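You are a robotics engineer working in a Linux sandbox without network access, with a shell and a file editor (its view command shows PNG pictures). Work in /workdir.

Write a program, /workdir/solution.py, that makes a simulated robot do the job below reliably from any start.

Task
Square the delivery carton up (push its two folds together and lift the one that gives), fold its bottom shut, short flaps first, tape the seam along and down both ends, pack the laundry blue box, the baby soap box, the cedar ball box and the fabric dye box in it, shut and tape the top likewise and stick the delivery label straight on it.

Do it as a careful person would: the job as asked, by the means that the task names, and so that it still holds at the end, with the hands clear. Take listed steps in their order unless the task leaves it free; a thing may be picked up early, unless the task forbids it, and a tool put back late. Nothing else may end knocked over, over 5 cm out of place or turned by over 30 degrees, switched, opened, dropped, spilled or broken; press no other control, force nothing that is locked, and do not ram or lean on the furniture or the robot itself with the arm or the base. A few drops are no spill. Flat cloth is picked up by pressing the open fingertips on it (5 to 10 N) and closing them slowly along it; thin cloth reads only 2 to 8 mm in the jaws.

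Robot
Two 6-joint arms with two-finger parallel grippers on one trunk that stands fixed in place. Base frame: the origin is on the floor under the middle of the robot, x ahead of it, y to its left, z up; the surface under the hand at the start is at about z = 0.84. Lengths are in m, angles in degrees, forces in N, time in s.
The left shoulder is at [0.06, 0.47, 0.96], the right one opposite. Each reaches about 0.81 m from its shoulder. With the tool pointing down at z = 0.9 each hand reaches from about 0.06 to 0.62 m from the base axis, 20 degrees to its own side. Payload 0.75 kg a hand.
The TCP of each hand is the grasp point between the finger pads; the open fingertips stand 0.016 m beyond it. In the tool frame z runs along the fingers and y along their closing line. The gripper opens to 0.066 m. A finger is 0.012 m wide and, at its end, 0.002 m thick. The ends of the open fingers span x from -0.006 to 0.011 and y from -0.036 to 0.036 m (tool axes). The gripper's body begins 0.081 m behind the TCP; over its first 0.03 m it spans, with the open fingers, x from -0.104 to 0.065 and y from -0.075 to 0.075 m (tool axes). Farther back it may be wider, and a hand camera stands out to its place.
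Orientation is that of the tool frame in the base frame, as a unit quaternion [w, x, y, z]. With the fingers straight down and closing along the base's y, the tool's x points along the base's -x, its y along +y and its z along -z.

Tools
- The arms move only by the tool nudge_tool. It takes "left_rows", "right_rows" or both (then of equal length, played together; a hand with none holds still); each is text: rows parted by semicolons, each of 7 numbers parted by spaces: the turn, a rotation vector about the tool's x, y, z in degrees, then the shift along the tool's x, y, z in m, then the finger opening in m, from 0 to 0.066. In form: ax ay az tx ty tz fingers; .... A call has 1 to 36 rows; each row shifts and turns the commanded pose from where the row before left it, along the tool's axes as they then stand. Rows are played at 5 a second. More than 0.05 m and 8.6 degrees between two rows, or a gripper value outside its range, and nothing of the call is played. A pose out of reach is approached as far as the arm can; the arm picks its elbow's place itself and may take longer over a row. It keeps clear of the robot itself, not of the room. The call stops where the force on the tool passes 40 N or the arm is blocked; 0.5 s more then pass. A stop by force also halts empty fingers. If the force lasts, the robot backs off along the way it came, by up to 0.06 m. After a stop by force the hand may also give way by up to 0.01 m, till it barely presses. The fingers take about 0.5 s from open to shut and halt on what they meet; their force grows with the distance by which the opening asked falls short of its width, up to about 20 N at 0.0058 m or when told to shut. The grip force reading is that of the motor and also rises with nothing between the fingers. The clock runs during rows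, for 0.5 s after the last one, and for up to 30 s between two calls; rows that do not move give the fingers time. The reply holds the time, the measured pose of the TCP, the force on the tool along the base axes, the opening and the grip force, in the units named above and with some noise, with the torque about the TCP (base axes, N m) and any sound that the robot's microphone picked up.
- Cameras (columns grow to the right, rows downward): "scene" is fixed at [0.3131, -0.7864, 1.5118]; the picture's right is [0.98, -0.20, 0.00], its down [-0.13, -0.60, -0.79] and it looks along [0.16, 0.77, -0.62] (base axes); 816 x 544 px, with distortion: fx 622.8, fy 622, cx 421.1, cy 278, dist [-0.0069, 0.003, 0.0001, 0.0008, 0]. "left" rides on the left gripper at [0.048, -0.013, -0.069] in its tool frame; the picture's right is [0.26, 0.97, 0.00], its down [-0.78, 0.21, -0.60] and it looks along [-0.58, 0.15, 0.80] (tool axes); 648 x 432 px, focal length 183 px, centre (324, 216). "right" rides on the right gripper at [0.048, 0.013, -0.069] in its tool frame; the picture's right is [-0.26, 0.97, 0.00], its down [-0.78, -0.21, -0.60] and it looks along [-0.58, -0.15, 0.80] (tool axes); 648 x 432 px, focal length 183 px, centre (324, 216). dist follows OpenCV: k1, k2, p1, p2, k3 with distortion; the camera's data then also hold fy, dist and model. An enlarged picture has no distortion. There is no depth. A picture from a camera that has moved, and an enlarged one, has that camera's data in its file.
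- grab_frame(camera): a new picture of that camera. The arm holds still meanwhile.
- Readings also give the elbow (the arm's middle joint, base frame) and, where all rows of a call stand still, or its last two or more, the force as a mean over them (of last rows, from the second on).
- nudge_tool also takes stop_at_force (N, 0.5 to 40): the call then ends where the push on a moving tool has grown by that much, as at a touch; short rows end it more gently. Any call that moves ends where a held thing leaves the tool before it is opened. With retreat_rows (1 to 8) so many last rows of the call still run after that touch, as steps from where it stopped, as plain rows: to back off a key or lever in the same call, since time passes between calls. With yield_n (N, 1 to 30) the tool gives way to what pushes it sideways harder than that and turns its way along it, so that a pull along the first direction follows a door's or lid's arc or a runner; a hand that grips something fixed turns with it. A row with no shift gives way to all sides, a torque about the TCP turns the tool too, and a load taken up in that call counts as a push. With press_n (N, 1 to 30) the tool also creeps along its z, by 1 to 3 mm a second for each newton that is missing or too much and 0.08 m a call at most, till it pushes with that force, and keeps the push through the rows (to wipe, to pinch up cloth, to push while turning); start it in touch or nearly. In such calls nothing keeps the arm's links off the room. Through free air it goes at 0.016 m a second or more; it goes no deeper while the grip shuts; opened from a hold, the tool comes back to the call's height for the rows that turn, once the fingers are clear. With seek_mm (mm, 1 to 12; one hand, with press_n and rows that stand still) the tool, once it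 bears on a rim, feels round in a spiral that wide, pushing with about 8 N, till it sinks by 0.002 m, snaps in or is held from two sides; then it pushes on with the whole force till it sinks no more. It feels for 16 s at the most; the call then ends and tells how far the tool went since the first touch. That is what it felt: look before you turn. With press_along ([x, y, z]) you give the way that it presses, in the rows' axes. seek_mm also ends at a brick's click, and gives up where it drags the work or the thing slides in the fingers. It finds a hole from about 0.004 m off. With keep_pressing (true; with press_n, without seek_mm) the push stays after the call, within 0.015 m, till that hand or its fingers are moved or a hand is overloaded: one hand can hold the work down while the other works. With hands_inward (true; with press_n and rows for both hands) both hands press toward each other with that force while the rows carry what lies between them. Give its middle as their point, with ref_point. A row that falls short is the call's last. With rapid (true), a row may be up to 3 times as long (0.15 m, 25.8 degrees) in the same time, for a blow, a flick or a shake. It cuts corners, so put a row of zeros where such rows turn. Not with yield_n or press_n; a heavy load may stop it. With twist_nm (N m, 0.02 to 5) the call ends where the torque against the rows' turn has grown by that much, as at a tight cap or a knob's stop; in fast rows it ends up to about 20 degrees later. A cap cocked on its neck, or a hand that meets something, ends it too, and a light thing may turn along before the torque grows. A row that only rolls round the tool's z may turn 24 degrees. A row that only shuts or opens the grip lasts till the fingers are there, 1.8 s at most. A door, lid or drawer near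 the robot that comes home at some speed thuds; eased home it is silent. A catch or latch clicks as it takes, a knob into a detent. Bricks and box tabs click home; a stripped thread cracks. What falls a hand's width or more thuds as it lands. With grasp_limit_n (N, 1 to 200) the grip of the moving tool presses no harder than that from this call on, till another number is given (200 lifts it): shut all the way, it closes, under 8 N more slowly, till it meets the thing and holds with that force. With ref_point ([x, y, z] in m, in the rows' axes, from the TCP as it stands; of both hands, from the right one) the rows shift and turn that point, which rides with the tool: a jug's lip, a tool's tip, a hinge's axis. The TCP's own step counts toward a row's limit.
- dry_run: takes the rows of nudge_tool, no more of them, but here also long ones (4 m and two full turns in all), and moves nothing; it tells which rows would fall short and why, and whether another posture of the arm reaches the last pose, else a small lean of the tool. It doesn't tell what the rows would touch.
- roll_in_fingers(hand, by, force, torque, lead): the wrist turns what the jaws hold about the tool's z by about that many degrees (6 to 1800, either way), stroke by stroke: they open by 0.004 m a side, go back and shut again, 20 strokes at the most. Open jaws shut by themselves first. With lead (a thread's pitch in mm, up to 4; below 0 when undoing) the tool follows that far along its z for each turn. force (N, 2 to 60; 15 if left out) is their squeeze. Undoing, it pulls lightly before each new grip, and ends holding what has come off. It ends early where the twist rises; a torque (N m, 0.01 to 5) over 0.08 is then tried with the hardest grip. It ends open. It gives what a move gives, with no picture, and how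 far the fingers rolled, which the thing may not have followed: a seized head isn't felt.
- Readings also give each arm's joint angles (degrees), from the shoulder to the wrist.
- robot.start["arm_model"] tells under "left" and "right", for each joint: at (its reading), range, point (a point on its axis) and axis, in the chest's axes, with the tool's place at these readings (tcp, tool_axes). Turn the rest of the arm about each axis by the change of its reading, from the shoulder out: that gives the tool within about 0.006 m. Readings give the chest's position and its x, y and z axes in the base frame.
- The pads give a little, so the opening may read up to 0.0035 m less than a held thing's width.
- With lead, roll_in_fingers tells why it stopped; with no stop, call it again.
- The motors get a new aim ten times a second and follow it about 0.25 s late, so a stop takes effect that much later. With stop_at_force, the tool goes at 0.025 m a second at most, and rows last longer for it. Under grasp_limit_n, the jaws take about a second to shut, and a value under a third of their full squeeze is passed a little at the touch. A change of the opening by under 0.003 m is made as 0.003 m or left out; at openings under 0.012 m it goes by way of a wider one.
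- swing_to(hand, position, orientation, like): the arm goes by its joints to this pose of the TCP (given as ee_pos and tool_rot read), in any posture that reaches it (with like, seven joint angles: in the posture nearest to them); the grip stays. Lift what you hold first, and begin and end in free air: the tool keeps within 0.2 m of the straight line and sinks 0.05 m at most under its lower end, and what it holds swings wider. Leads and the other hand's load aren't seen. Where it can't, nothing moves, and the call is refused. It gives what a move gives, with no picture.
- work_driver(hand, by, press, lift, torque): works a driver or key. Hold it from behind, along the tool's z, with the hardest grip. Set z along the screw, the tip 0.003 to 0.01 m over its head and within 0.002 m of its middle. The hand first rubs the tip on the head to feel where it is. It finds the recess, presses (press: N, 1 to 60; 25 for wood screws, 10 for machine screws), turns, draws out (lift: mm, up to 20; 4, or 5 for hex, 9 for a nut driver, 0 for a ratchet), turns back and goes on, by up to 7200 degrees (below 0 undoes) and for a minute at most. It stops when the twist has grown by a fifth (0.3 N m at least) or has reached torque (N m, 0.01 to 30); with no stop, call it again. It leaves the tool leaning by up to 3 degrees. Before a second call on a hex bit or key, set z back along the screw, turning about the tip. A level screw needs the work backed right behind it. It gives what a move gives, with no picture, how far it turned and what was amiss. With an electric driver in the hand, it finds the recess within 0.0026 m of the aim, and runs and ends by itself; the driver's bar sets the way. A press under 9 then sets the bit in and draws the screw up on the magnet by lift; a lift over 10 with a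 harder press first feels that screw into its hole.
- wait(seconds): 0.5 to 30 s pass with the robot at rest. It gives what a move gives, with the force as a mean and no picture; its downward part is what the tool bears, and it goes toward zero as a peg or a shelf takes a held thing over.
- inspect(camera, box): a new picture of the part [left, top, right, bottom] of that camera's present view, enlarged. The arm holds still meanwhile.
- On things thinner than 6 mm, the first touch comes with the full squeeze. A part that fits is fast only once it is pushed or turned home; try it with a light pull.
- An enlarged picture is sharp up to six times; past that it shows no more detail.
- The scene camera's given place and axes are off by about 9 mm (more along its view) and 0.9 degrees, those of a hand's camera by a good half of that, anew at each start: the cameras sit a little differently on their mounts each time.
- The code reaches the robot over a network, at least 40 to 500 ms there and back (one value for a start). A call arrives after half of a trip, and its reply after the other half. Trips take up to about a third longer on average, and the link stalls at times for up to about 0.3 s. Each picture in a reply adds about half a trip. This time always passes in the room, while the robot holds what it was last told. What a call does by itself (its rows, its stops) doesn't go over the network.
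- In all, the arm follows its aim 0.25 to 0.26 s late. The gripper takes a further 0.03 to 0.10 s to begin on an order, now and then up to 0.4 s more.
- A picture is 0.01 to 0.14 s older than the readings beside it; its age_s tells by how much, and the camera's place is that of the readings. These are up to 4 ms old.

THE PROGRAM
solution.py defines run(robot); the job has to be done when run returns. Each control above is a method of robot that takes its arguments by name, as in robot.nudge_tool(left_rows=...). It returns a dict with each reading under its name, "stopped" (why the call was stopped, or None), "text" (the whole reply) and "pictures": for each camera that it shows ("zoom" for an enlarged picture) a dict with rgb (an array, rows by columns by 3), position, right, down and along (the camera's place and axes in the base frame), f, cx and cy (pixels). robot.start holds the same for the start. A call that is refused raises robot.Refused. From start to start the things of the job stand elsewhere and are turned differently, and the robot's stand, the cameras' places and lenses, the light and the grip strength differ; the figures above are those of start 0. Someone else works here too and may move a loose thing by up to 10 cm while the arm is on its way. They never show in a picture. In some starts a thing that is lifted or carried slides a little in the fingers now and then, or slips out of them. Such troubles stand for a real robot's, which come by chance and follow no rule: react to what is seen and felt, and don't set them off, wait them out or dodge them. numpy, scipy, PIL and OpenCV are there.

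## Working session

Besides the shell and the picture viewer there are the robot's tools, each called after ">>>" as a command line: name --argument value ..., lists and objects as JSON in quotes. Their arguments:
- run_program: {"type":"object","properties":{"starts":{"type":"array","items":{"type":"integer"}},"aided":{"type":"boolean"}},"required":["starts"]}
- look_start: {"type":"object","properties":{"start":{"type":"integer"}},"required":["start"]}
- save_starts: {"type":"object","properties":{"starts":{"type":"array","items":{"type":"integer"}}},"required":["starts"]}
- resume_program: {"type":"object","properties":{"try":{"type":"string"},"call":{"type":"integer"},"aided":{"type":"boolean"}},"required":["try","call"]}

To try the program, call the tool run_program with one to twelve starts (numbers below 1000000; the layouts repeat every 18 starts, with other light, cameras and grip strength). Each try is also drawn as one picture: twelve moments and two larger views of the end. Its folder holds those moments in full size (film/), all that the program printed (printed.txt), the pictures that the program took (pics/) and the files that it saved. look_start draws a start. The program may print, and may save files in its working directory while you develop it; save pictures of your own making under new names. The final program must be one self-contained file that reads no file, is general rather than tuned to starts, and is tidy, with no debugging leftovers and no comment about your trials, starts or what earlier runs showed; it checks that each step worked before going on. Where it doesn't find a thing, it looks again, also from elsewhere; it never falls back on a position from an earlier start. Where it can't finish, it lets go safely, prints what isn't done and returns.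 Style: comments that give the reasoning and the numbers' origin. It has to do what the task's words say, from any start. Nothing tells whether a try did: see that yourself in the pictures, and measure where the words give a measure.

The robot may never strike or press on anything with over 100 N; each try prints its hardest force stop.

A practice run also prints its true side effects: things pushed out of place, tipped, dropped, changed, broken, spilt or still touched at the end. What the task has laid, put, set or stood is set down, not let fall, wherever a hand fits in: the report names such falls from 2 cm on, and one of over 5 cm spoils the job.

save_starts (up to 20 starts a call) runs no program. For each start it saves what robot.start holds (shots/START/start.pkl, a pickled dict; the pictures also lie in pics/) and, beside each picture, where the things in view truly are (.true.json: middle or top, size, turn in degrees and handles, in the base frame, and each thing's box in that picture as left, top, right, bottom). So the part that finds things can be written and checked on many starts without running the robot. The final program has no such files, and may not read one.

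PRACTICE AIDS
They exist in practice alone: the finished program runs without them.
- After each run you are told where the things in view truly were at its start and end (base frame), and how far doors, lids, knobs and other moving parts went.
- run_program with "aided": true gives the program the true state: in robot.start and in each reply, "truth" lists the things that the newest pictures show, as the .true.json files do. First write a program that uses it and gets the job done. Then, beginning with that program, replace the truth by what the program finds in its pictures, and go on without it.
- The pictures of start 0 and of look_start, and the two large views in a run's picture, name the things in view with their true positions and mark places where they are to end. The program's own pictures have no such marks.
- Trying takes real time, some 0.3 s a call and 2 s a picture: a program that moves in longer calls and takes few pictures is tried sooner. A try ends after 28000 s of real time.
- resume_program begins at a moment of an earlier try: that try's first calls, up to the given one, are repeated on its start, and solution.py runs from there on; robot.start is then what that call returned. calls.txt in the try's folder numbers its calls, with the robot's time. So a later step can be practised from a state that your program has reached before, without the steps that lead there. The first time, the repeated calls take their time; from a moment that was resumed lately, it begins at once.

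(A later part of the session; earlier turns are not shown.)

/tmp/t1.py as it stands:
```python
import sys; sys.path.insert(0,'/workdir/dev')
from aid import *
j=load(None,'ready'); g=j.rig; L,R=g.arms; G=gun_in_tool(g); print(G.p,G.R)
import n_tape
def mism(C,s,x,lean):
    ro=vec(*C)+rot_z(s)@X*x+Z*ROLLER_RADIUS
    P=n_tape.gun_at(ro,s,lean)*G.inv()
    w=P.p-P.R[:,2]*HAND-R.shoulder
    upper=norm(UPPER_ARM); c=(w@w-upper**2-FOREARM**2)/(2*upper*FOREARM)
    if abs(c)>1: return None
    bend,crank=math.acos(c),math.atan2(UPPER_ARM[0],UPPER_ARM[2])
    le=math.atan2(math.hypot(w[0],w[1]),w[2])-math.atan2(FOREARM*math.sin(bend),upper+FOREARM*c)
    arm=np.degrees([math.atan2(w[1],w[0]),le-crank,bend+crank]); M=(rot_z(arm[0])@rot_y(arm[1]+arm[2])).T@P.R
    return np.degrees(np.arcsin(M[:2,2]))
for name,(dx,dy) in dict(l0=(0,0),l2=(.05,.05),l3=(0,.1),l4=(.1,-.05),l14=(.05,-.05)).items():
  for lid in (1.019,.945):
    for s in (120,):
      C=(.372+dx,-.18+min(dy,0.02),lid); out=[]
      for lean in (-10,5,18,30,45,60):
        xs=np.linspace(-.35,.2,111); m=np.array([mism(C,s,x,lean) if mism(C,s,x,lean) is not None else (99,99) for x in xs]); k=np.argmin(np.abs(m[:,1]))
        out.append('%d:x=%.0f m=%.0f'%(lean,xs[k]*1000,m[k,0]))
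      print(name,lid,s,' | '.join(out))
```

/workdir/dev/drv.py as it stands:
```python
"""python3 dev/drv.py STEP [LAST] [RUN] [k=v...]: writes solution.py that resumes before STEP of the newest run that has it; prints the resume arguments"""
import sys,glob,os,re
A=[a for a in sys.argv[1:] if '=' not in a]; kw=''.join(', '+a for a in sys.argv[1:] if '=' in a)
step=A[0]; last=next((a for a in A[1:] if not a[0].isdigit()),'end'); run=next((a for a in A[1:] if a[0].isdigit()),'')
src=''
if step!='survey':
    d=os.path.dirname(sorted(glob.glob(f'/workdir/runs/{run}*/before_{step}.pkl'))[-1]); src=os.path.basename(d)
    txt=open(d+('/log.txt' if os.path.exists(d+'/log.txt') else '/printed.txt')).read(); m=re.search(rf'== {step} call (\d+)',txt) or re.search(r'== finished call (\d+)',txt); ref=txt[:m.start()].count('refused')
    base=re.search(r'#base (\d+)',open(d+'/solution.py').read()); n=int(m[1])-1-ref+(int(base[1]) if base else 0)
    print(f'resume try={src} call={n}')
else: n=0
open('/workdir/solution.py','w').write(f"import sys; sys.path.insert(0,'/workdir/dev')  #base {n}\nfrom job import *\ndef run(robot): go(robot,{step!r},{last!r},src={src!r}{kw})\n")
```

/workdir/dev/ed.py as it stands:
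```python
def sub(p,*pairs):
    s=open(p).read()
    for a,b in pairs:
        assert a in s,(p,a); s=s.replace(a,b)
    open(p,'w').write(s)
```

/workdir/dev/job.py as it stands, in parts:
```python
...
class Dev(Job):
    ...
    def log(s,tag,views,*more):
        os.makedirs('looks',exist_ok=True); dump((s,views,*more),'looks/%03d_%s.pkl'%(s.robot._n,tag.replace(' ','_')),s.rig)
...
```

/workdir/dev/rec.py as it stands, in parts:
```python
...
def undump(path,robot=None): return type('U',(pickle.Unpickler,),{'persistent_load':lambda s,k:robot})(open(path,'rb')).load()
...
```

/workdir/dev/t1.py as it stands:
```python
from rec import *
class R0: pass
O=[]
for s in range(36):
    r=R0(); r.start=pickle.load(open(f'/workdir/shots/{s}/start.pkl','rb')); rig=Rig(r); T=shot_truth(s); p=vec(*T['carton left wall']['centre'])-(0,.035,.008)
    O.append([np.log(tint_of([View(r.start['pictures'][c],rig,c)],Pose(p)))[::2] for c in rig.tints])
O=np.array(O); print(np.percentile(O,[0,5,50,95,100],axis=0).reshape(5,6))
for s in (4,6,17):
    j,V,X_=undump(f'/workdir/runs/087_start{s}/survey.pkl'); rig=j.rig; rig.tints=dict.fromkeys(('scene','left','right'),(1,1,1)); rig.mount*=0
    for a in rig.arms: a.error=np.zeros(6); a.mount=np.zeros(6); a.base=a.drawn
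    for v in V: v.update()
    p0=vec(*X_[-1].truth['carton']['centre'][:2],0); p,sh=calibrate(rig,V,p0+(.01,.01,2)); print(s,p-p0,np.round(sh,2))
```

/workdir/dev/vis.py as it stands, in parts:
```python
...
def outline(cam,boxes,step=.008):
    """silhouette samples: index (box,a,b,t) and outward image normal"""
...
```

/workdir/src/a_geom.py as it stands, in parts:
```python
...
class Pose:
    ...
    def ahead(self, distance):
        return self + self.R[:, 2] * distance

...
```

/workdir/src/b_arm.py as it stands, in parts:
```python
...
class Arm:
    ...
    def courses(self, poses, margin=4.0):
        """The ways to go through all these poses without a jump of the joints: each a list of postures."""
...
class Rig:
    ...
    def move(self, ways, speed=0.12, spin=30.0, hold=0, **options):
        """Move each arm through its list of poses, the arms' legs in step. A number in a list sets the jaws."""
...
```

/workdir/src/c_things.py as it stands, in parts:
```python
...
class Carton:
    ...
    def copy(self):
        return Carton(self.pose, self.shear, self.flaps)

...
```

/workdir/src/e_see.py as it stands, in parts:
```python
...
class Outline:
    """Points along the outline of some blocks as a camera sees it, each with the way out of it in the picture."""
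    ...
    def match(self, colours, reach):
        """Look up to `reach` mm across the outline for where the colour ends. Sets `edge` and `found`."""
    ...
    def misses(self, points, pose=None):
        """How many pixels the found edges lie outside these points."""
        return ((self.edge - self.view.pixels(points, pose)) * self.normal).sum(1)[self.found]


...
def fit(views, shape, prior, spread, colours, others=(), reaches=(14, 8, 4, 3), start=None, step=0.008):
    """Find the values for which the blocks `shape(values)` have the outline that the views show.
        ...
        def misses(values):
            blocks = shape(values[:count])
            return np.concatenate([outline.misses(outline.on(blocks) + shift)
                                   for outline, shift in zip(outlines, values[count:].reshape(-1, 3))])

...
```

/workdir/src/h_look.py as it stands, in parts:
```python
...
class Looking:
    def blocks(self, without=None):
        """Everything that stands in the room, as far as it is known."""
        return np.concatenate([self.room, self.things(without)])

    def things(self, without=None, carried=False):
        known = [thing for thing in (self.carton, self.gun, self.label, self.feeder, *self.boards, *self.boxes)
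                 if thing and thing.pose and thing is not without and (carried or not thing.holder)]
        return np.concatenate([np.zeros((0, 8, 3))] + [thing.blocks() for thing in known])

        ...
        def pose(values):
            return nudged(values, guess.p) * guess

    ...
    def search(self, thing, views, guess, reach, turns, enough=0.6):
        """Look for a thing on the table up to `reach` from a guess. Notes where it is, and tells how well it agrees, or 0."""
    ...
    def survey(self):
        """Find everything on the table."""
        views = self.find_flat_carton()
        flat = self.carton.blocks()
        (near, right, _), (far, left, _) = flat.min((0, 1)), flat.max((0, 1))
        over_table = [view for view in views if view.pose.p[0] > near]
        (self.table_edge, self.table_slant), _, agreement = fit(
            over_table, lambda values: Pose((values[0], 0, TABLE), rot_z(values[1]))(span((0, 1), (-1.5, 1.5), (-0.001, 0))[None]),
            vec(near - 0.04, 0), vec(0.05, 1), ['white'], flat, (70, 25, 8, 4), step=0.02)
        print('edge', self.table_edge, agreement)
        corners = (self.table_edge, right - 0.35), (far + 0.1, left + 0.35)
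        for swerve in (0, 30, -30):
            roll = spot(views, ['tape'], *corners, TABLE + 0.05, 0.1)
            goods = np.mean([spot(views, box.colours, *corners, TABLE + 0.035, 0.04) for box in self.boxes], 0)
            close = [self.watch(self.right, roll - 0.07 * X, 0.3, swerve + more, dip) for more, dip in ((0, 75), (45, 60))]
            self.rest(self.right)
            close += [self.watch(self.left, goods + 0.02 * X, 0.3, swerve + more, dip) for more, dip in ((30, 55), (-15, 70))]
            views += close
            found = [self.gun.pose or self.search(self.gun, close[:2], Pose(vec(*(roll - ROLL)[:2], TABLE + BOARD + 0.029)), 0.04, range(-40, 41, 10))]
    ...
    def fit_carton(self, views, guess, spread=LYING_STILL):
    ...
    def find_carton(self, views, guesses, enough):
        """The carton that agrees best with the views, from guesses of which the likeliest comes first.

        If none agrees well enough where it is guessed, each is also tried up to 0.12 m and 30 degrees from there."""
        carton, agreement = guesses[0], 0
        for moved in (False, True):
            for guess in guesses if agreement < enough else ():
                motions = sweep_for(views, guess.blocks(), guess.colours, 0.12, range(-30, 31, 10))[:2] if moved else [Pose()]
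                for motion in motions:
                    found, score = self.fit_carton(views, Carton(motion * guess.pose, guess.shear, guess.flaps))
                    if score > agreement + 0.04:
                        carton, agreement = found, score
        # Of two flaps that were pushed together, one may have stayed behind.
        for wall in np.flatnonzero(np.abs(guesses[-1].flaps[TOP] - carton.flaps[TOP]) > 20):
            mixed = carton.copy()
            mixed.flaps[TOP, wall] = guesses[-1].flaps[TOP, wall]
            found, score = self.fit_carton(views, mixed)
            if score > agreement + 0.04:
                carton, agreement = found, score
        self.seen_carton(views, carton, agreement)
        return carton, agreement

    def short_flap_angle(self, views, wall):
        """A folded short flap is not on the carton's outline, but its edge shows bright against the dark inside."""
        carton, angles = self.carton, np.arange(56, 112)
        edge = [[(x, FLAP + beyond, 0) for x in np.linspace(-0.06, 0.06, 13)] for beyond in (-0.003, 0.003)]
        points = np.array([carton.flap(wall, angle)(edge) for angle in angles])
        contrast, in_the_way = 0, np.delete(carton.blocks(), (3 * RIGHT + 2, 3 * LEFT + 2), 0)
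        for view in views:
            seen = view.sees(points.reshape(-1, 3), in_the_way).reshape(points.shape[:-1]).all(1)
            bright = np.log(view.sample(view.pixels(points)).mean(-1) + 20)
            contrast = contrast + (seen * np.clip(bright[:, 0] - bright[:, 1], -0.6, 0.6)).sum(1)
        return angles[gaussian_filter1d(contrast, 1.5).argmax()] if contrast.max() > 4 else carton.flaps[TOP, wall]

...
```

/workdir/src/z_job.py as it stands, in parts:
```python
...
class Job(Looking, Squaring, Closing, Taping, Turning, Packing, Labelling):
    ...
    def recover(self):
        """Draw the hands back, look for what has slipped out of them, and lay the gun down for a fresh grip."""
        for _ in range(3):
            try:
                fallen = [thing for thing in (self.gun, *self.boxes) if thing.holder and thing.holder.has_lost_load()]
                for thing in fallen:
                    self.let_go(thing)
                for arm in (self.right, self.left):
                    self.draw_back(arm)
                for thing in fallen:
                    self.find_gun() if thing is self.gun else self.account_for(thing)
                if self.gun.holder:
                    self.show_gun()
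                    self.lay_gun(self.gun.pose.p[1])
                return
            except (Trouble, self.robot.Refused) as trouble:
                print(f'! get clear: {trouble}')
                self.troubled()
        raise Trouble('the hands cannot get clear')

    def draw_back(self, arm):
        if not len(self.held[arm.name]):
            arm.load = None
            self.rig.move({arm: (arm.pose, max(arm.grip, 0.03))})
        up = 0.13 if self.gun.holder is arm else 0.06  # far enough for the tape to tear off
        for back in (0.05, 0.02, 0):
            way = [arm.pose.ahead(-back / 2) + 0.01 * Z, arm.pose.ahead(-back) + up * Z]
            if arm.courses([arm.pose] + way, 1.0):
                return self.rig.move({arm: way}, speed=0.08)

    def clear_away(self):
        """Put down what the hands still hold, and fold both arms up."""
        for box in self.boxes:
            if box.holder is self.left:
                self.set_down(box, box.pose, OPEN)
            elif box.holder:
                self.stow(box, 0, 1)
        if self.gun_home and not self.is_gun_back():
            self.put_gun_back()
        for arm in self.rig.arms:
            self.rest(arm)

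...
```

View /tmp/m.png

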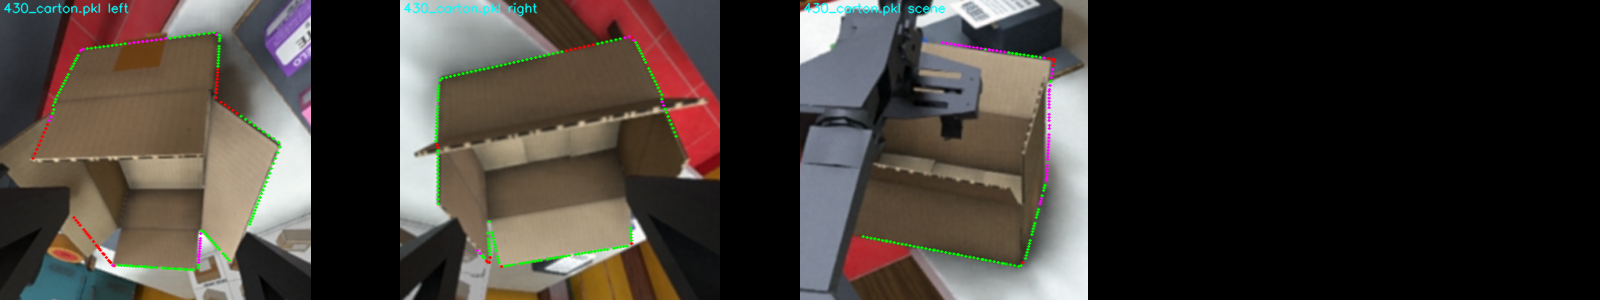

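```bash
cd /workdir; sed -n 60,213p src/e_see.py
```

```text
        return self.arm.forward(self.states[self.arm][0] + error, base) * pose if self.arm else pose

    def update(self):
        """Work out colours, pose and hidden parts from the calibration as it now stands."""
        gains = np.float32(self.rig.tints[self.camera])
        self.rgb = np.minimum(self.raw * gains, 255 * gains.min())  # what is overexposed stays white
        self.pose = self.placed(self.arm.mount, self.arm.error) if self.arm else self.placed(self.rig.mount)
        self.hidden = np.concatenate([arm.solid(read + arm.error, opening)[-6 if arm is self.arm else 0:]
                                      for arm, (read, opening) in self.states.items()])

    def pixels(self, points, pose=None):
        pose = pose or self.pose
        seen = (points - pose.p) @ pose.R
        flat = seen[..., :2] / np.maximum(seen[..., 2:], 1e-3)
        if self.lens is not None:
            (k1, k2, p1, p2, k3), r = self.lens, np.minimum((flat * flat).sum(-1, keepdims=True), 2)
            flat = flat * (1 + r * (k1 + r * (k2 + r * k3)) + 2 * (flat @ vec(p2, p1))[..., None]) + r * vec(p2, p1)
        return self.centre + self.focal * flat

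    def inside(self, pixels):
        return ((pixels > 3) & (pixels < self.size - 4)).all(-1)

    def sees(self, points, blocks=()):
        hidden = np.concatenate([self.hidden, blocks]) if len(blocks) else self.hidden
        return self.inside(self.pixels(points)) & ~ray_hits(self.pose.p, points, hidden, 0.99)

    def sample(self, pixels, image=None):
        flat = pixels.reshape(-1, pixels.shape[-2], 2).astype(np.float32)
        values = cv2.remap(self.rgb if image is None else image, flat, None, cv2.INTER_LINEAR, borderMode=cv2.BORDER_REPLICATE)
        return values.reshape(pixels.shape[:-1] + values.shape[2:])


class Outline:
    """Points along the outline of some blocks as a camera sees it, each with the way out of it in the picture."""

    def __init__(self, view, blocks, others=(), step=0.008):
        ends = np.array([(8 * i + a, 8 * i + b) for i in range(len(blocks)) for a, b in EDGES])
        corners = blocks.reshape(-1, 3)
        counts = (np.linalg.norm(corners[ends[:, 0]] - corners[ends[:, 1]], axis=1) / step + 0.3).astype(int)
        self.ends = np.repeat(ends, counts, 0)
        self.share = np.concatenate([(np.arange(n) + 0.5) / n for n in counts if n])[:, None]
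        points, along = self.on(blocks), corners[self.ends[:, 1]] - corners[self.ends[:, 0]]
        eye = view.pose.p
        out = np.cross(along, points - eye)
        out /= np.linalg.norm(out, axis=1, keepdims=True) + 1e-12
        inward = ray_hits(eye, points + out * 0.0003, blocks)
        keep = inward != ray_hits(eye, points - out * 0.0003, blocks)
        out[inward] *= -1
        keep[keep] = ~ray_hits(eye, (points + out * 0.006)[keep], blocks)
        # Edges that are seen end on, or one behind the other, must not count many times over.
        first = np.unique(view.pixels(points[keep]) // 2.5, axis=0, return_index=True)[1]
        keep[keep] = np.isin(np.arange(keep.sum()), first)
        self.whole = keep.sum()
        for margin in (-0.003, 0.003):
            keep[keep] = view.sees((points + out * margin)[keep], others)
        self.view, self.ends, self.share, self.points, self.out = view, self.ends[keep], self.share[keep], points[keep], out[keep]
        at = view.pixels(self.points)
        normal = (view.pixels(self.points + along[keep] * 0.001) - at)[:, ::-1] * (1, -1)
        normal /= np.linalg.norm(normal, axis=1, keepdims=True) + 1e-12
        across = ((view.pixels(self.points + self.out * 0.001) - at) * normal).sum(1)
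        self.at, self.normal, self.scale = at, normal * np.sign(across)[:, None], np.abs(across) + 1e-3  # px a mm

    def on(self, blocks):
        corners = blocks.reshape(-1, 3)
        return corners[self.ends[:, 0]] * (1 - self.share) + corners[self.ends[:, 1]] * self.share

    def match(self, colours, reach):
        """Look up to `reach` mm across the outline for where the colour ends. Sets `edge` and `found`."""
        if not len(self.at):
            self.edge, self.found = self.at, np.zeros(0, bool)
            return self
        limit = np.clip(reach * self.scale, 2, 40)[:, None]
        steps = np.arange(-math.ceil(limit.max()) - 4, math.ceil(limit.max()) + 4.1, 0.5)
        line = self.at[:, None] + self.normal[:, None] * steps[:, None]
        rgb = sum(self.view.sample(line + (self.normal[:, ::-1] * (k, -k))[:, None]) for k in (-1.5, 0, 1.5)) / 3
        like = gaussian_filter1d(likeness(rgb, colours), 1.5, axis=1)
        drop = like[:, 4:-12] - like[:, 12:-4]
        best = (drop * (1 - 0.3 * np.abs(steps[8:-8]) / limit) * (np.abs(steps[8:-8]) <= limit)).argmax(1)
        rows = np.arange(len(best))
        # The edge itself is where the colour is halfway between those on either side.
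        near = rgb[rows[:, None], best[:, None] + np.arange(3, 14)]
        change = near[:, :2].mean(1) - near[:, -2:].mean(1)
        share = ((near - near[:, -2:].mean(1)[:, None]) * change[:, None]).sum(2) / ((change ** 2).sum(1)[:, None] + 1e-9)
        offset = steps[best + 8] - 2.75 + 0.5 * np.clip(share, 0, 1).sum(1)
        self.edge, self.found = self.at + self.normal * offset[:, None], drop[rows, best] > 0.4
        return self

    def misses(self, points, pose=None):
        """How many pixels the found edges lie outside these points."""
        return ((self.edge - self.view.pixels(points, pose)) * self.normal).sum(1)[self.found]


def solve(misses, values, spread, prior, tolerance, rounds=4):
    """Least squares that outliers pull little at. `misses` gives pixels; `spread` is how sure the prior is."""
    for _ in range(rounds):
        now = misses(values)
        slopes = np.array([(misses(values + step) - now) * 100 for step in np.diag(spread / 100)]).T
        # Neighbouring points of an outline err alike, so each counts as if it were good to 1.5 px only.
        weight = 1 / (1 + (now / tolerance) ** 2) / max(1.5, tolerance) ** 2
        firmness = slopes.T * weight @ slopes + np.eye(len(values))
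        values = values - spread * np.linalg.solve(firmness, slopes.T @ (weight * now) + (values - prior) / spread)
    return values, spread * np.sqrt(np.diag(np.linalg.inv(firmness)))


def fit(views, shape, prior, spread, colours, others=(), reaches=(14, 8, 4, 3), start=None, step=0.008):
    """Find the values for which the blocks `shape(values)` have the outline that the views show.

    Returns them, how sure each is, and the share of the visible outline that lies on an edge of the right colour."""
    count = len(prior)
    # Each camera may still be a little off: by 1 mm on a hand, and by 2.5 mm over the scene.
    spread = np.r_[spread, np.repeat([0.001 if view.arm else 0.0025 for view in views], 3)]
    prior = np.r_[prior, np.zeros(3 * len(views))]
    values = prior if start is None else np.r_[start, prior[count:]]
    for reach in reaches:
        blocks = shape(values[:count])
        outlines = [Outline(view, blocks, others, step).match(colours, reach) for view in views]

        def misses(values):
            blocks = shape(values[:count])
            return np.concatenate([outline.misses(outline.on(blocks) + shift)
                                   for outline, shift in zip(outlines, values[count:].reshape(-1, 3))])

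        values, doubt = solve(misses, values, spread, prior, max(0.6, reach / 6), 3)
    return values[:count], doubt[:count], (np.abs(misses(values)) < 1.3).sum() / max(sum(len(o.at) for o in outlines), 25)


def sweep_for(views, blocks, colours, reach, turns, others=(), step=0.008):
    """For each turn, the motion on the table that brings the blocks' outline best onto their colour; best first."""
    middle = blocks.mean((0, 1))
    line = np.arange(-round(reach / step), round(reach / step) + 1) * step
    shifts = np.array([(x, y, 0) for x in line for y in line])
    maps = [cv2.GaussianBlur(likeness(view.rgb, colours).astype(np.float32), (0, 0), 1.5) for view in views]
    found = []
    for angle in turns:
        motion, score = Pose().turned(angle * Z, middle), -0.1 * np.linalg.norm(shifts, axis=1)
        for view, image in zip(views, maps):
            outline = Outline(view, motion(blocks), others, step * 2)
            for side in (-1, 1) if len(outline.at) > 3 else ():
                at = view.pixels(outline.points + side * outline.out * step * 0.8 + shifts[:, None])
                score = score - side * (view.sample(at, image) * view.inside(at)).sum(1) / outline.whole
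        found.append((score.max(), motion + shifts[score.argmax()]))
    return [motion for _, motion in sorted(found, key=lambda pair: -pair[0])]


def spot(views, colours, corner, far_corner, height, size):
    """Where, at that height between two corners, a patch of about that size has most of the colours."""
    xs, ys = (np.arange(a, b, 0.008) for a, b in zip(corner, far_corner))
    points = np.array([(x, y, height) for x in xs for y in ys])
    total, count = 0, 1.0
    for view in views:
        seen = view.sees(points)
        total, count = total + seen * likeness(view.sample(view.pixels(points)), colours), count + seen
    score = cv2.blur((total / count).reshape(len(xs), len(ys)), (round(size / 0.008),) * 2)
    return points[score.argmax()]
```

```bash
cd /workdir/dev; cat > /tmp/a.py <<'E'
from job import *
import glob
F=[]
for d in sorted(glob.glob('/workdir/runs/11[25]_*')):
    L=open(d+'/log.txt').read()
    for st in ('spread','long'):
        m=re.search(r'== %s .*?\n==' % st,L,re.S)
        if not m: continue
        for l in m[0].split('\n'):
            k=re.match(r'\[(\d+)\] see carton',l)
            if k: F.append((st,d+'/looks/%03d_carton.pkl'%int(k[1])))
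for st,f in F:
    j,V,g,c,t=undump(f)[:5]
    if not t: continue
    if st=='spread' and t.flaps[1,2]>-20 or st=='long' and not 25<t.flaps[1,2]<45: continue
    j.carton=g
    o=[]
    def count(c):
        O=[Outline(v,c.blocks(),j.things(j.carton,True)).match(c.colours,3) for v in V]
        return [int((np.abs(o.misses(o.points))<1.3).sum()) for o in O],[len(o.at) for o in O]
    a,sa=j.fit_carton(V,g); a2,sa2=j.fit_carton(V,a)
    for w in (0,2):
        m=a.copy(); m.flaps[1,w]=2; b,sb=j.fit_carton(V,m); o+=['%.2f'%sb,round(b.flaps[1,w])]
    print(st,f[14:26],f[-14:-11],g.flaps[1,::2].round(),'true',t.flaps[1,::2].round(),'%.2f %.2f'%(sa,sa2),a.flaps[1,::2].round(),a2.flaps[1,::2].round(),'| wrong',*o)
E
cp /tmp/a.py t1.py; python3 t1.py
```

```text
spread 112_start10/ 351 [-39. -39.] true [-37. -35.] 0.73 0.73 [-37. -35.] [-37. -35.] | wrong 0.57 -17 0.68 -1
spread 112_start11/ 496 [-39. -39.] true [-38. -36.] 0.85 0.87 [-38. -36.] [-38. -36.] | wrong 0.75 -24 0.87 -36
spread 112_start13/ 352 [-39. -39.] true [-38. -32.] 0.82 0.83 [-39. -32.] [-40. -32.] | wrong 0.69 -2 0.80 8
spread 112_start15/ 588 [-39. -39.] true [-39. -35.] 0.82 0.85 [-38. -36.] [-38. -36.] | wrong 0.67 -5 0.81 -10
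spread 112_start16/ 384 [-39. -39.] true [-40. -36.] 0.85 0.89 [-39. -36.] [-39. -36.] | wrong 0.75 -25 0.86 2
spread 115_start12/ 380 [-39. -39.] true [-39. -33.] 0.85 0.87 [-39. -34.] [-39. -34.] | wrong 0.66 -5 0.84 -1
long 115_start12/ 183 [36. 36.] true [25. 40.] 0.83 0.82 [28. 38.] [28. 38.] | wrong 0.59 20 0.72 7
spread 115_start18/ 430 [-39. -39.] true [-41. -34.] 0.75 0.83 [-41. -35.] [-41. -35.] | wrong 0.68 -16 0.80 -2
spread 115_start18/ 436 [-40.   5.] true [-41. -34.] 0.73 0.75 [-41.   9.] [-41.  15.] | wrong 0.55 -1 0.72 4
spread 115_start18/ 448 [-39. -39.] true [-41. -36.] 0.85 0.85 [-41. -37.] [-41. -36.] | wrong 0.68 0 0.84 -2
long 115_start18/ 158 [36. 36.] true [30. 38.] 0.84 0.83 [32. 37.] [32. 37.] | wrong 0.65 0 0.80 -3
spread 115_start19/ 559 [-39. -39.] true [-39. -34.] 0.74 0.77 [-37. -35.] [-37. -35.] | wrong 0.61 -4 0.75 13
long 115_start19/ 157 [36. 36.] true [32. 38.] 0.62 0.63 [31. 36.] [31. 36.] | wrong 0.62 31 0.44 23
spread 115_start20/ 493 [-39. -39.] true [-41. -35.] 0.76 0.81 [-39. -35.] [-40. -35.] | wrong 0.59 -5 0.71 -17
long 115_start20/ 161 [36. 36.] true [21. 42.] 0.69 0.69 [23. 41.] [23. 41.] | wrong 0.72 22 0.68 17
spread 115_start21/ 446 [-39. -39.] true [-39. -36.] 0.84 0.84 [-38. -36.] [-38. -36.] | wrong 0.67 -5 0.82 -1
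long 115_start21/ 161 [36. 36.] true [26. 41.] 0.87 0.88 [28. 39.] [28. 39.] | wrong 0.87 28 0.77 -12
spread 115_start22/ 483 [-39. -39.] true [-35. -35.] 0.71 0.77 [-36. -35.] [-36. -35.] | wrong 0.59 -10 0.71 -3
long 115_start22/ 275 [36. 36.] true [26. 39.] 0.76 0.79 [28. 37.] [29. 38.] | wrong 0.79 27 0.75 25
spread 115_start23/ 432 [-39. -39.] true [-40. -34.] 0.84 0.85 [-40. -35.] [-40. -35.] | wrong 0.68 -16 0.84 -2
long 115_start23/ 156 [36. 36.] true [30. 39.] 0.73 0.75 [31. 38.] [31. 38.] | wrong 0.46 0 0.82 -11
long 115_start23/ 200 [36. 36.] true [28. 43.] 0.81 0.80 [29. 43.] [29. 43.] | wrong 0.64 24 0.77 6
spread 115_start9/l 682 [-39. -39.] true [-40. -35.] 0.75 0.83 [-39. -35.] [-40. -35.] | wrong 0.61 6 0.81 -3
spread 115_start9/l 687 [-39.  -3.] true [-40. -35.] 0.75 0.77 [-39.   6.] [-39.   7.] | wrong 0.54 9 0.79 6
spread 115_start9/l 698 [-39. -39.] true [-41. -36.] 0.84 0.84 [-41. -36.] [-41. -36.] | wrong 0.69 5 0.84 -3
long 115_start9/l 201 [36. 36.] true [30. 36.] 0.81 0.82 [30. 35.] [30. 35.] | wrong 0.82 30 0.76 3
```

```bash
cd /workdir/dev; cat > t1.py <<'E'
from job import *
import glob
F=[]
for d in sorted(glob.glob('/workdir/runs/11[0-5]_*')):
    L=open(d+'/log.txt').read()
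    for st in ('spread','long','top','short','short2'):
        m=re.search(r'== %s .*?(\n==|\Z)' % st,L,re.S)
        if not m: continue
        for l in m[0].split('\n'):
            k=re.match(r'\[(\d+)\] see carton',l)
            if k: F.append((st,d+'/looks/%03d_carton.pkl'%int(k[1])))
for st,f in F:
    try: j,V,g,c,t=undump(f)[:5]
    except Exception: continue
    if not t: continue
    e=np.abs(g.flaps[1]-t.flaps[1]); e2=np.abs(c.flaps[1]-t.flaps[1])
    if not (e.max()>20 or e2.max()>20 or st=='long' and g.flaps[1,0]==36 and '115' in f): continue
    j.carton=g
    def count(c):
        O=[Outline(v,c.blocks(),j.things(j.carton,True)).match(c.colours,3) for v in V]
        return sum(int((np.abs(o.misses(o.points))<1.5).sum()) for o in O)
    o=[]
    T=g.copy(); T.flaps[1]=t.flaps[1]; T.pose=t.pose
    a,sa=j.fit_carton(V,j.fit_carton(V,T)[0])
    for w in (0,2):
        m=a.copy(); m.flaps[1,w]=2 if abs(t.flaps[1,w])>20 else 36 if st=='long' else -39; b,sb=j.fit_carton(V,m); o+=['%.2f'%sb,count(b),round(b.flaps[1,w]),'/']
    print(st,f[14:26],f[-14:-11],g.flaps[1].round(),'true',t.flaps[1].round(),'%.2f'%sa,count(a),'| wrong',*o)
E
python3 t1.py | sed 's/\. /  /g; s/  */ /g'
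```

```text
long 112_start22/ 190 [54 90 54 90.] true [41 88 7 87.] 0.85 357 | wrong 0.74 316 29 / 0.74 316 34 /
long 112_start22/ 199 [43 90 44 90.] true [41 88 7 87.] 0.88 325 | wrong 0.73 284 16 / 0.74 292 42 /
long 112_start22/ 205 [43 91 47 90.] true [41 88 7 87.] 0.84 165 | wrong 0.70 120 8 / 0.83 168 7 /
long 112_start22/ 216 [54 90 54 90.] true [48 89 8 87.] 0.90 335 | wrong 0.70 284 19 / 0.77 301 44 /
spread 115_start12/ 368 [ 1 4 -1 90.] true [0 2 1 1.] 0.90 220 | wrong 0.66 176 -33 / 0.81 202 -28 /
spread 115_start12/ 380 [-39 4 -39 90.] true [-39 2 -33 1.] 0.88 351 | wrong 0.70 261 -6 / 0.84 317 -1 /
long 115_start12/ 183 [36 88 36 89.] true [25 87 40 90.] 0.80 120 | wrong 0.68 95 25 / 0.75 119 16 /
short2 115_start12/ 543 [-39 3 -34 88.] true [-39 2 -33 1.] 0.96 203 | wrong 0.96 201 -39 / 0.91 187 6 /
spread 115_start18/ 430 [-39 2 -39 0.] true [-41 1 -34 1.] 0.83 308 | wrong 0.70 252 -8 / 0.83 277 -3 /
spread 115_start18/ 436 [-40 2 5 3.] true [-41 1 -34 1.] 0.82 183 | wrong 0.59 126 -2 / 0.74 167 5 /
long 115_start18/ 158 [36 93 36 91.] true [30 94 38 94.] 0.83 147 | wrong 0.65 98 0 / 0.81 131 -4 /
long 115_start19/ 157 [36 93 36 86.] true [32 93 38 88.] 0.61 79 | wrong 0.62 80 30 / 0.60 54 21 /
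long 115_start20/ 161 [36 91 36 91.] true [21 91 42 93.] 0.69 127 | wrong 0.69 127 23 / 0.66 115 17 /
top 115_start20/ 726 [ 90 90 -35 90.] true [ 52 85 -35 89.] 0.88 279 | wrong 0.63 213 10 / 0.80 256 -26 /
top 115_start20/ 731 [ 90 91 -35 90.] true [ 52 85 -35 89.] 0.92 184 | wrong 0.70 167 10 / 0.71 163 -4 /
top 115_start20/ 759 [ 90 90 -35 90.] true [ 52 85 -34 89.] 0.88 284 | wrong 0.64 241 10 / 0.81 259 -26 /
top 115_start20/ 764 [ 89 91 -35 90.] true [ 52 85 -34 89.] 0.93 180 | wrong 0.72 167 17 / 0.72 147 1 /
spread 115_start21/ 434 [ 2 3 -1 90.] true [1 2 1 1.] 0.88 176 | wrong 0.62 145 -34 / 0.84 180 -39 /
spread 115_start21/ 446 [-39 3 -39 90.] true [-39 2 -36 1.] 0.85 340 | wrong 0.71 249 -4 / 0.82 310 -21 /
long 115_start21/ 161 [36 93 36 90.] true [26 93 41 92.] 0.87 143 | wrong 0.88 143 28 / 0.77 123 -11 /
short2 115_start21/ 616 [-38 2 -36 93.] true [-39 1 -36 1.] 0.92 182 | wrong 0.88 192 -37 / 0.87 167 -1 /
long 115_start22/ 275 [36 91 36 93.] true [26 90 39 94.] 0.81 180 | wrong 0.80 183 27 / 0.75 169 24 /
top 115_start22/ 716 [ 90 90 -35 90.] true [ 52 85 -34 89.] 0.85 323 | wrong 0.56 207 5 / 0.78 287 -18 /
top 115_start22/ 721 [ 88 90 -36 90.] true [ 52 85 -34 89.] 0.80 177 | wrong 0.52 125 5 / 0.61 153 1 /
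top 115_start22/ 750 [ 90 90 -36 90.] true [ 52 85 -34 89.] 0.85 321 | wrong 0.55 201 4 / 0.78 284 -19 /
top 115_start22/ 755 [ 88 90 -35 90.] true [ 52 85 -34 89.] 0.80 168 | wrong 0.54 124 4 / 0.61 155 1 /
top 115_start22/ 786 [ 90 90 -35 90.] true [ 52 85 -34 89.] 0.85 314 | wrong 0.54 192 0 / 0.76 266 -12 /
top 115_start22/ 791 [ 87 90 -35 90.] true [ 52 85 -34 89.] 0.81 171 | wrong 0.53 123 5 / 0.62 149 1 /
top 115_start22/ 820 [ 90 90 -35 90.] true [ 52 85 -34 89.] 0.87 324 | wrong 0.56 207 5 / 0.77 274 -13 /
top 115_start22/ 825 [ 88 90 -35 90.] true [ 52 85 -34 89.] 0.81 173 | wrong 0.54 123 4 / 0.61 147 3 /
top 115_start22/ 850 [ 90 90 -35 90.] true [ 52 85 -34 89.] 0.86 317 | wrong 0.56 202 5 / 0.76 273 -11 /
top 115_start22/ 855 [ 88 90 -35 90.] true [ 52 85 -34 89.] 0.79 171 | wrong 0.54 118 4 / 0.62 148 3 /
top 115_start22/ 886 [ 90 90 -35 90.] true [ 52 85 -34 89.] 0.86 311 | wrong 0.56 197 -8 / 0.77 279 -19 /
spread 115_start23/ 420 [ 1 3 -2 90.] true [ 0 1 -0 2.] 0.82 207 | wrong 0.61 156 -34 / 0.76 179 -41 /
spread 115_start23/ 432 [-39 3 -39 90.] true [-40 1 -34 1.] 0.88 330 | wrong 0.69 256 -16 / 0.85 305 -2 /
long 115_start23/ 156 [36 86 36 92.] true [30 87 39 87.] 0.74 103 | wrong 0.46 83 0 / 0.75 35 -11 /
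long 115_start23/ 200 [36 87 36 85.] true [28 86 43 88.] 0.81 130 | wrong 0.63 94 25 / 0.73 105 6 /
short2 115_start23/ 640 [-39 2 -36 88.] true [-40 1 -34 1.] 0.85 161 | wrong 0.86 164 -39 / 0.79 156 -2 /
spread 115_start9/l 682 [-39 4 -39 -0.] true [-40 1 -35 2.] 0.84 392 | wrong 0.66 270 5 / 0.84 358 -3 /
spread 115_start9/l 687 [-39 3 -3 1.] true [-40 1 -35 2.] 0.83 218 | wrong 0.60 143 9 / 0.79 221 6 /
long 115_start9/l 201 [36 95 36 94.] true [30 97 36 97.] 0.83 114 | wrong 0.82 117 30 / 0.76 110 8 /
```

```bash
cd /workdir/dev; grep -n "= fit(\|doubt" ../src/*.py | cut -c1-140; cat > /tmp/e.py <<'E'
import sys; sys.path.insert(0,'/workdir/dev')
from ed import *
sub('/workdir/src/h_look.py',("""        # Of two flaps that were pushed together, one may have stayed behind.
        for wall in np.flatnonzero(np.abs(guesses[-1].flaps[TOP] - carton.flaps[TOP]) > 20):
            mixed = carton.copy()
            mixed.flaps[TOP, wall] = guesses[-1].flaps[TOP, wall]
            found, score = self.fit_carton(views, mixed)
            if score > agreement + 0.04:
                carton, agreement = found, score
""","""        carton, agreement = self.fit_carton(views, carton)
        # Of two flaps that were pushed together, one may have stayed behind.
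        for wall in np.flatnonzero(np.abs(guesses[-1].flaps[TOP] - carton.flaps[TOP]) > 20):
            mixed = carton.copy()
            mixed.flaps[TOP, wall] = guesses[-1].flaps[TOP, wall]
            found, score = self.fit_carton(views, mixed)
            if score > agreement and self.evidence(views, found) > self.evidence(views, carton) + 20:
                carton, agreement = found, score
"""),
("    def short_flap_angle(","""    def evidence(self, views, carton):
        \"\"\"How many more points of the outline lie on an edge than not. Unlike their share, a hidden flap adds nothing.\"\"\"
        outlines = [Outline(view, carton.blocks(), self.things(self.carton, True)).match(carton.colours, 3) for view in views]
        return sum(2 * (np.abs(outline.misses(outline.points)) < 1.5).sum() - len(outline.at) for outline in outlines)

    def short_flap_angle("""))
E
python3 /tmp/e.py; cat > t1.py <<'E'
from job import *
import glob
F=[]
for d in sorted(glob.glob('/workdir/runs/11[25]_*')):
    L=open(d+'/log.txt').read()
    for st in ('spread','long','top','short','short2','turn'):
        m=re.search(r'== %s .*?(\n==|\Z)' % st,L,re.S)
        if not m: continue
        k=re.findall(r'\[(\d+)\] see carton',m[0])
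        F+=[(st,d+'/looks/%03d_carton.pkl'%int(n)) for n in (k[-2:] if st=='long' else k[-1:])]
R={}
for st,f in F:
    try: j,V,g,c,t=undump(f)[:5]
    except Exception: continue
    if not t or t.lies: continue
    j.carton=g
    T=g.copy(); T.flaps[1]=t.flaps[1]+np.where(np.abs(g.flaps[1]-t.flaps[1])<20,g.flaps[1]-t.flaps[1],0)
    a,sa=j.fit_carton(V,j.fit_carton(V,T)[0]); ea=j.evidence(V,a)
    for w in {'spread':(0,2),'long':(0,2),'top':(0,2),'short':(1,3),'short2':(1,3),'turn':(0,1,2,3)}[st]:
        m=a.copy(); m.flaps[1,w]=(90 if st=='turn' else -35 if st=='top' else 2 if abs(t.flaps[1,w])>20 else 54); b,sb=j.fit_carton(V,m)
        if abs(b.flaps[1,w]-t.flaps[1,w])>15: R.setdefault((st,w),[]).append('%d/%d'%(100*(sb-sa),j.evidence(V,b)-ea))
for k in R: print(k,*R[k])
E
python3 t1.py
```

```text
../src/e_see.py:182:        values, doubt = solve(misses, values, spread, prior, max(0.6, reach / 6), 3)
../src/e_see.py:183:    return values[:count], doubt[:count], (np.abs(misses(values)) < 1.3).sum() / max(sum(len(o.at) for o in outlines), 2
../src/h_look.py:90:        values, _, agreement = fit(views, lambda values: (frame * pose(values))(thing.shape), np.zeros(6), spread,
../src/h_look.py:120:        (self.table_edge, self.table_slant), _, agreement = fit(
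../src/h_look.py:197:        values, _, agreement = fit(views, lambda values: model(values).blocks(), prior, spread, guess.colours,
('spread', 0) -17/-118 -14/-125 -15/-101 -17/-153 -13/-113 -14/-145 -15/-120 -14/-156 -18/-144 -15/-170
('spread', 2) -3/-34 0/-17 -6/-5 -2/-45 -3/-45 0/-30 2/-22 -3/-32 -4/-42 -2/-50 0/-17
('long', 0) -19/-94 -21/-157 -40/-162 -16/-105 -38/-206 -21/-210 -35/-194 -21/-132 -32/-140 -21/-168 -12/-84 -19/-128 -27/-209 -19/-83 -17/-127 -22/-165 -21/-198 -27/-170 -25/-200 -19/-136 -22/-155
('long', 2) -16/-29 -14/-83 -9/-41 -11/-40 -8/-61 -7/-30 -4/-52 -13/-52 -8/-73 -12/-78 -10/7 -5/-36 -1/-19 -8/-48 -7/-84 -2/-26 -12/-91 -10/-44 -15/-125 -9/-34 -5/-56 -11/-76 -6/0 -5/-82
('top', 0) -27/-186 -29/-184 -31/-223 -31/-231 -27/-190 -33/-223 -25/-168 -33/-193 -29/-190 -25/-169 -29/-218 -29/-165 -33/-215
('top', 2) -18/-130 -18/-119 -17/-131 -14/-111 -18/-129 -17/-96 -18/-116 -20/-136 -18/-125 -13/-87 -20/-110 -18/-122
('short', 1) -9/-67 -7/-60 -4/-34 -9/-78 -7/-78 -8/-76 -9/-49 -7/-62 -9/-82 -6/-47 -9/-66 -8/-82 -6/-59 -4/-51
('short', 3) -6/-44 0/4 -2/17 -2/-25 -2/-21 -5/-47 -2/-15 1/3 0/-11 0/-20 -1/-26 -5/-69 0/-7 -3/-36
('short2', 1) -7/-80 -17/-109 -17/-106 -15/-87 -12/-106 -14/-99 -13/-107 -13/-113 -16/-109 -17/-118 -10/-60 -16/-97 -13/-114
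('short2', 3) -3/-38 -1/-17 -5/-40 -4/-33 -1/-25 -5/-45 -2/-30 -1/-17 -1/-21 -6/-29 -3/-23 0/-21 -5/-52
('turn', 0) -20/-168 -17/-97 -8/-72 -12/-13 -11/-55 -11/-62 -10/-79 -17/-57 -24/-166 -9/-53 -13/-96 -12/-54 -24/-146
('turn', 1) -12/-54 -11/-56 -10/-42 -10/7 -10/-58 -13/-74 -9/-47 -9/-71 -7/-18 -10/-42 -5/-31 -15/-42 -6/-47
('turn', 2) -4/-27 -5/-12 -3/-25 -3/18 -4/-4 -5/-46 -5/-24 -3/-18 -4/-18 -3/19 1/1 -4/0 -5/-23
('turn', 3) -3/-11 0/9 2/-6 -1/50 0/30 0/4 -2/-12 0/25 1/0 2/43 -5/-24 1/35 -5/-13
```

```bash
cd /workdir/dev; grep -n "solve(\|fit(" ../src/*.py | cut -c1-170; cat ../src/f_calibrate.py | sed -n 1,87p; sed -n 1,58p ../src/e_see.py
```

```text
../src/e_see.py:152:def solve(misses, values, spread, prior, tolerance, rounds=4):
../src/e_see.py:160:        values = values - spread * np.linalg.solve(firmness, slopes.T @ (weight * now) + (values - prior) / spread)
../src/e_see.py:164:def fit(views, shape, prior, spread, colours, others=(), reaches=(14, 8, 4, 3), start=None, step=0.008):
../src/e_see.py:182:        values, doubt = solve(misses, values, spread, prior, max(0.6, reach / 6), 3)
../src/f_calibrate.py:58:        values = solve(misses, values, spread, prior, max(0.5, (reach or 36) / 6), 3)[0]
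../src/h_look.py:90:        values, _, agreement = fit(views, lambda values: (frame * pose(values))(thing.shape), np.zeros(6), spread,
../src/h_look.py:120:        (self.table_edge, self.table_slant), _, agreement = fit(
../src/h_look.py:197:        values, _, agreement = fit(views, lambda values: model(values).blocks(), prior, spread, guess.colours,
from e_see import *
# ---------------------------------------------------------------- calibration


def on_table(values, height=TABLE):
    return Pose((values[0], values[1], height), rot_z(values[2]))


def flat_blocks(values):
    return lying(on_table(values), 2).blocks()


def tint_of(views, place):
    """The gains for red, green and blue that take a camera's cast out, judged by the flat carton at that place."""
    points = place([(x, y, 0.01) for x in np.linspace(-0.1, 0.1, 9) for y in np.linspace(-0.23, 0.08, 13)])
    found = np.log(np.concatenate([view.sample(view.pixels(points), view.raw)[view.sees(points)] for view in views]) + 4)
    cast = np.median(found - found[:, 1:2], 0) - CARD_TINT if len(found) > 15 else 0 * X
    return np.exp(-np.clip(cast, -0.3, 0.3))


def calibrate(rig, views, place):
    """Find what the joints' readings lack and how the cameras sit, from the outline of the flat carton.

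    `place` is roughly where that lies. Returns it better, and for each view the share of the outline that agrees."""
    # Per arm: the joints' zeros are off by about 2 degrees, the camera by half of the scene camera's stated 9 mm and
    # 0.9 degrees, and the foot by a few millimetres and tenths of a degree.
    spread = np.r_[np.tile([2.0] * 6 + [4.0] * 3 + [0.6] * 3 + [2.5] * 3 + [0.25] * 2, 2), [9.0] * 3, [0.9] * 3, 0.03, 0.03, 5]
    prior = values = np.r_[np.zeros(40), place]

    def settings(values):
        found = {None: (values[34:40],)}
        for arm, own in zip(rig.arms, (values[:17], values[17:34])):
            found[arm] = own[6:12], own[:6], nudged(np.r_[own[12:], 0], arm.shoulder) * arm.drawn
        return found

    def adopt(values):
        rig.mount = values[34:40]
        for arm in rig.arms:
            arm.mount, arm.error, arm.base = settings(values)[arm]
        for camera in rig.tints:
            rig.tints[camera] = tint_of([view for view in views if view.camera == camera], on_table(values[40:]))
        for view in views:
            view.update()

    adopt(values)
    for reach in (None, 20, 10, 5, 3):
        blocks, outlines = flat_blocks(values[40:]), []
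        for view in views:
            # At first a camera may be off by so much that the outline has to be searched for.
            seen = blocks if reach else sweep_for([view], blocks, ['card'], 0.064, (-8, -4, 0, 4, 8))[0](blocks)
            outlines.append(Outline(view, seen, step=0.012).match(['card', 'dark'], reach or 12))

        def misses(values):
            blocks, found = flat_blocks(values[40:]), settings(values)
            return np.concatenate([line.misses(line.on(blocks), line.view.placed(*found[line.view.arm]))
                                   for line in outlines])

        values = solve(misses, values, spread, prior, max(0.5, (reach or 36) / 6), 3)[0]
        adopt(values)
    blocks = flat_blocks(values[40:])
    return values[40:], [(np.abs(line.misses(line.on(blocks))) < 1.3).sum() / max(len(line.at), 25) for line in outlines]


def calibration_postures(arm, target, blocks, count=9):
    """Postures as unlike each other as can be from which the hand's camera sees the target, in a handy order."""
    random, found = np.random.default_rng(0), []
    for _ in range(8000):
        R = aim(random.uniform(-130, 130), random.uniform(10, 100), random.choice([0, 0, 90, -90, 180]) + random.uniform(-30, 30))
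        # A camera has a free view along the fingers and a little toward the camera block.
        sight = R @ unit(vec(-0.3, 0, 1) + random.uniform(-0.25, 0.25, 3))
        pose = Pose(target - sight * random.uniform(0.17, 0.4), R)
        if (len(found) < 200 and sight[2] < -0.5 and TABLE + 0.15 < pose.p[2] < TABLE + 0.33
                and arm.stretch(pose) < REACH - 0.01):
            found += [q for q in arm.postures(pose, 20) if 15 < q[4] < 100 and abs(q[3]) < 120
                      and gap_to(arm, q, blocks) > 0.04]
    if len(found) < 2 * count:
        raise Trouble(f'the {arm.name} hand cannot get a view of the carton')
    scaled = np.array(found) * vec(2, 2, 2, 0.7, 1, 0.7)
    apart = np.linalg.norm(scaled[:, None] - scaled, axis=2)
    chosen = [0]
    while len(chosen) < count:
        chosen.append(apart[:, chosen].min(1).argmax())
    way = [arm.q]
    while chosen:
        chosen.sort(key=lambda index: -np.abs(found[index] - way[-1]).max())
        way.append(found[chosen.pop()])
    return way[1:]
from d_ways import *
# ---------------------------------------------------------------- pictures

# Colours as log(red/green) and log(blue/green), measured in pictures: the ends of the stretch that each takes up from
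# light to shade, and how far it scatters. Then its least and most brightness; the table's white reads 180 to 255.
COLOURS = {
    'card': ((0.11, -0.22), (0.2, -0.33), 0.085, 22, 240),
    'tan': ((0.12, -0.25), (0.12, -0.25), 0.14, 60, 240),  # card, before a camera's cast is known
    'tape': ((0.29, -0.47), (0.43, -0.95), 0.12, 20, 240),
    'red': ((0.55, 0.02), (1.25, -0.12), 0.17, 20, 240),
    'blue': ((-0.33, 0.45), (-0.9, 0.85), 0.17, 20, 240),
    'pink': ((0.22, 0.16), (0.7, 0.42), 0.1, 30, 255),
    'green': ((-0.3, -0.25), (-0.8, -0.8), 0.15, 20, 240),
    'purple': ((0.17, 0.38), (0.45, 0.85), 0.12, 20, 255),
    'grey': ((-0.1, 0.09), (-0.12, 0.13), 0.075, 40, 150),
    'white': ((-0.02, 0.01), (-0.02, 0.02), 0.09, 140, 300),
    'dark': ((0, 0), (0, 0), 1.0, 1, 70),
}
CARD_TINT = vec(0.125, 0, -0.24)  # how card reads in a camera without a cast


def likeness(rgb, names):
    """From 0 to 1: how much colours look like one of those named."""
    log = np.log(rgb + 4)
    chroma, bright = log[..., ::2] - log[..., 1:2], rgb.mean(-1)
    best = 0
    for name in names:
        start, end, scatter, darkest, brightest = COLOURS[name]
        way = vec(*end) - start
        off = chroma - start
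        off = off - np.clip(off @ way / (way @ way + 1e-9), 0, 1)[..., None] * way
        lit = np.clip((bright / darkest - 0.8) / 0.3, 0, 1) * np.clip((1.1 - bright / brightest) / 0.2, 0, 1)
        best = np.maximum(best, lit / (1 + ((off * off).sum(-1) / scatter ** 2) ** 2))
    return best


def nudged(change, about):
    """The small motion given as a shift in mm and a turn in degrees about a point."""
    return Pose(change[:3] / 1000).turned(change[3:], about + change[:3] / 1000) if change.any() else Pose()


class View:
    """A picture, where its camera truly was, and what of the robot stood in its way."""

    def __init__(self, picture, rig, camera):
        self.camera, self.arm = camera, {arm.name: arm for arm in rig.arms}.get(camera)
        self.rig, self.states = rig, {arm: (arm.read, arm.opening) for arm in rig.arms}
        self.told = Pose(picture['position'], np.column_stack([picture[key] for key in ('right', 'down', 'along')]))
        if self.arm:
            self.told = self.arm.forward(self.arm.read, self.arm.drawn).inv() * self.told
        self.focal = vec(picture['f'], picture.get('fy', picture['f']))
        self.centre, self.lens = vec(picture['cx'], picture['cy']) - 0.5, picture.get('dist')
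        self.raw = cv2.GaussianBlur(picture['rgb'].astype(np.float32), (0, 0), 0.7)
        self.size = vec(*self.raw.shape[1::-1])
        self.update()

    def placed(self, mount, error=None, base=None):
        """The camera's pose, if it sits off by `mount`, its arm's readings lack `error` and the arm stands at `base`."""
```

```bash
cd /workdir/dev; cat > /tmp/e.py <<'E'
import sys; sys.path.insert(0,'/workdir/dev')
from ed import *
sub('/workdir/src/e_see.py',
("def solve(misses, values, spread, prior, tolerance, rounds=4):","def solve(misses, values, spread, prior, tolerance):"),
("    for _ in range(rounds):\n        now = misses","    for _ in range(3):\n        now = misses"),
("    return values, spread * np.sqrt(np.diag(np.linalg.inv(firmness)))","    return values"),
("reaches=(14, 8, 4, 3), start=None, step=0.008)","reaches=(14, 8, 4, 3), step=0.008)"),
("Returns them, how sure each is, and the share","Returns them, and the share"),
("""    prior = np.r_[prior, np.zeros(3 * len(views))]
    values = prior if start is None else np.r_[start, prior[count:]]
""","""    prior = values = np.r_[prior, np.zeros(3 * len(views))]
"""),
("values, doubt = solve(misses, values, spread, prior, max(0.6, reach / 6), 3)","values = solve(misses, values, spread, prior, max(0.6, reach / 6))"),
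("return values[:count], doubt[:count], (","return values[:count], ("))
sub('/workdir/src/f_calibrate.py',("max(0.5, (reach or 36) / 6), 3)[0]","max(0.5, (reach or 36) / 6))"))
sub('/workdir/src/h_look.py',("values, _, agreement = fit(","values, agreement = fit("),("self.table_slant), _, agreement = fit(","self.table_slant), _ = fit("),
("        print('edge', self.table_edge, agreement)\n",""),
("""        for wall in np.flatnonzero(np.abs(guesses[-1].flaps[TOP] - carton.flaps[TOP]) > 20):
""","""        differ = np.abs(guesses[-1].flaps - carton.flaps) > 20
        for wall in np.flatnonzero(differ[TOP] & ~differ[BOTTOM].any()):
"""))
s=open('/workdir/src/z_job.py').read()
a=s.index('    def draw_back('); b=s.index('    def clear_away(self')
s=s[:a]+'''    def draw_back(self, *arms):
        """Hands that push against each other give way together, or one would shove the carton off the table."""
        empty, ways = [arm for arm in arms if not len(self.held[arm.name])], {}
        for arm in empty:
            arm.load = None
        if empty:
            self.rig.move({arm: (arm.pose, max(arm.grip, 0.03)) for arm in empty})
        for arm, back in itertools.product(arms, (0, 0.02, 0.05)):
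            up = 0.13 if self.gun.holder is arm else 0.06  # far enough for the tape to tear off
            way = [arm.pose.ahead(-back / 2) + 0.01 * Z, arm.pose.ahead(-back) + up * Z]
            if arm.courses([arm.pose] + way, 1.0):
                ways[arm] = way
        if ways:
            self.rig.move(ways, speed=0.08)

'''+s[b:]
open('/workdir/src/z_job.py','w').write(s)
sub('/workdir/src/z_job.py',("""                for arm in (self.right, self.left):
                    self.draw_back(arm)
""","""                if self.gun.holder:
                    self.draw_back(self.right)  # the left hand holds the carton against the tape's pull till then
                self.draw_back(*[arm for arm in self.rig.arms if arm is not self.gun.holder])
"""))
E
python3 /tmp/e.py; grep -n "start=" ../src/*.py; python3 -c "
from job import *
j,V,g,c,t=undump('/workdir/runs/115_start18/looks/430_carton.pkl')[:5]
j.carton=g; b=g.copy(); b.flaps[1]=0; c,a=Job.find_carton.__get__(j)(V,[g,b],.72) if 0 else (None,0)
j.seen_carton=lambda *a:0
c,a=j.find_carton(V,[g,b],.72); print(c.flaps,a)
"; cd ..; python3 dev/drv.py survey
```

```text
[[ 90.     90.     90.     90.   ]
 [-40.703   2.696 -34.634   2.728]] 0.8328981723237598
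```

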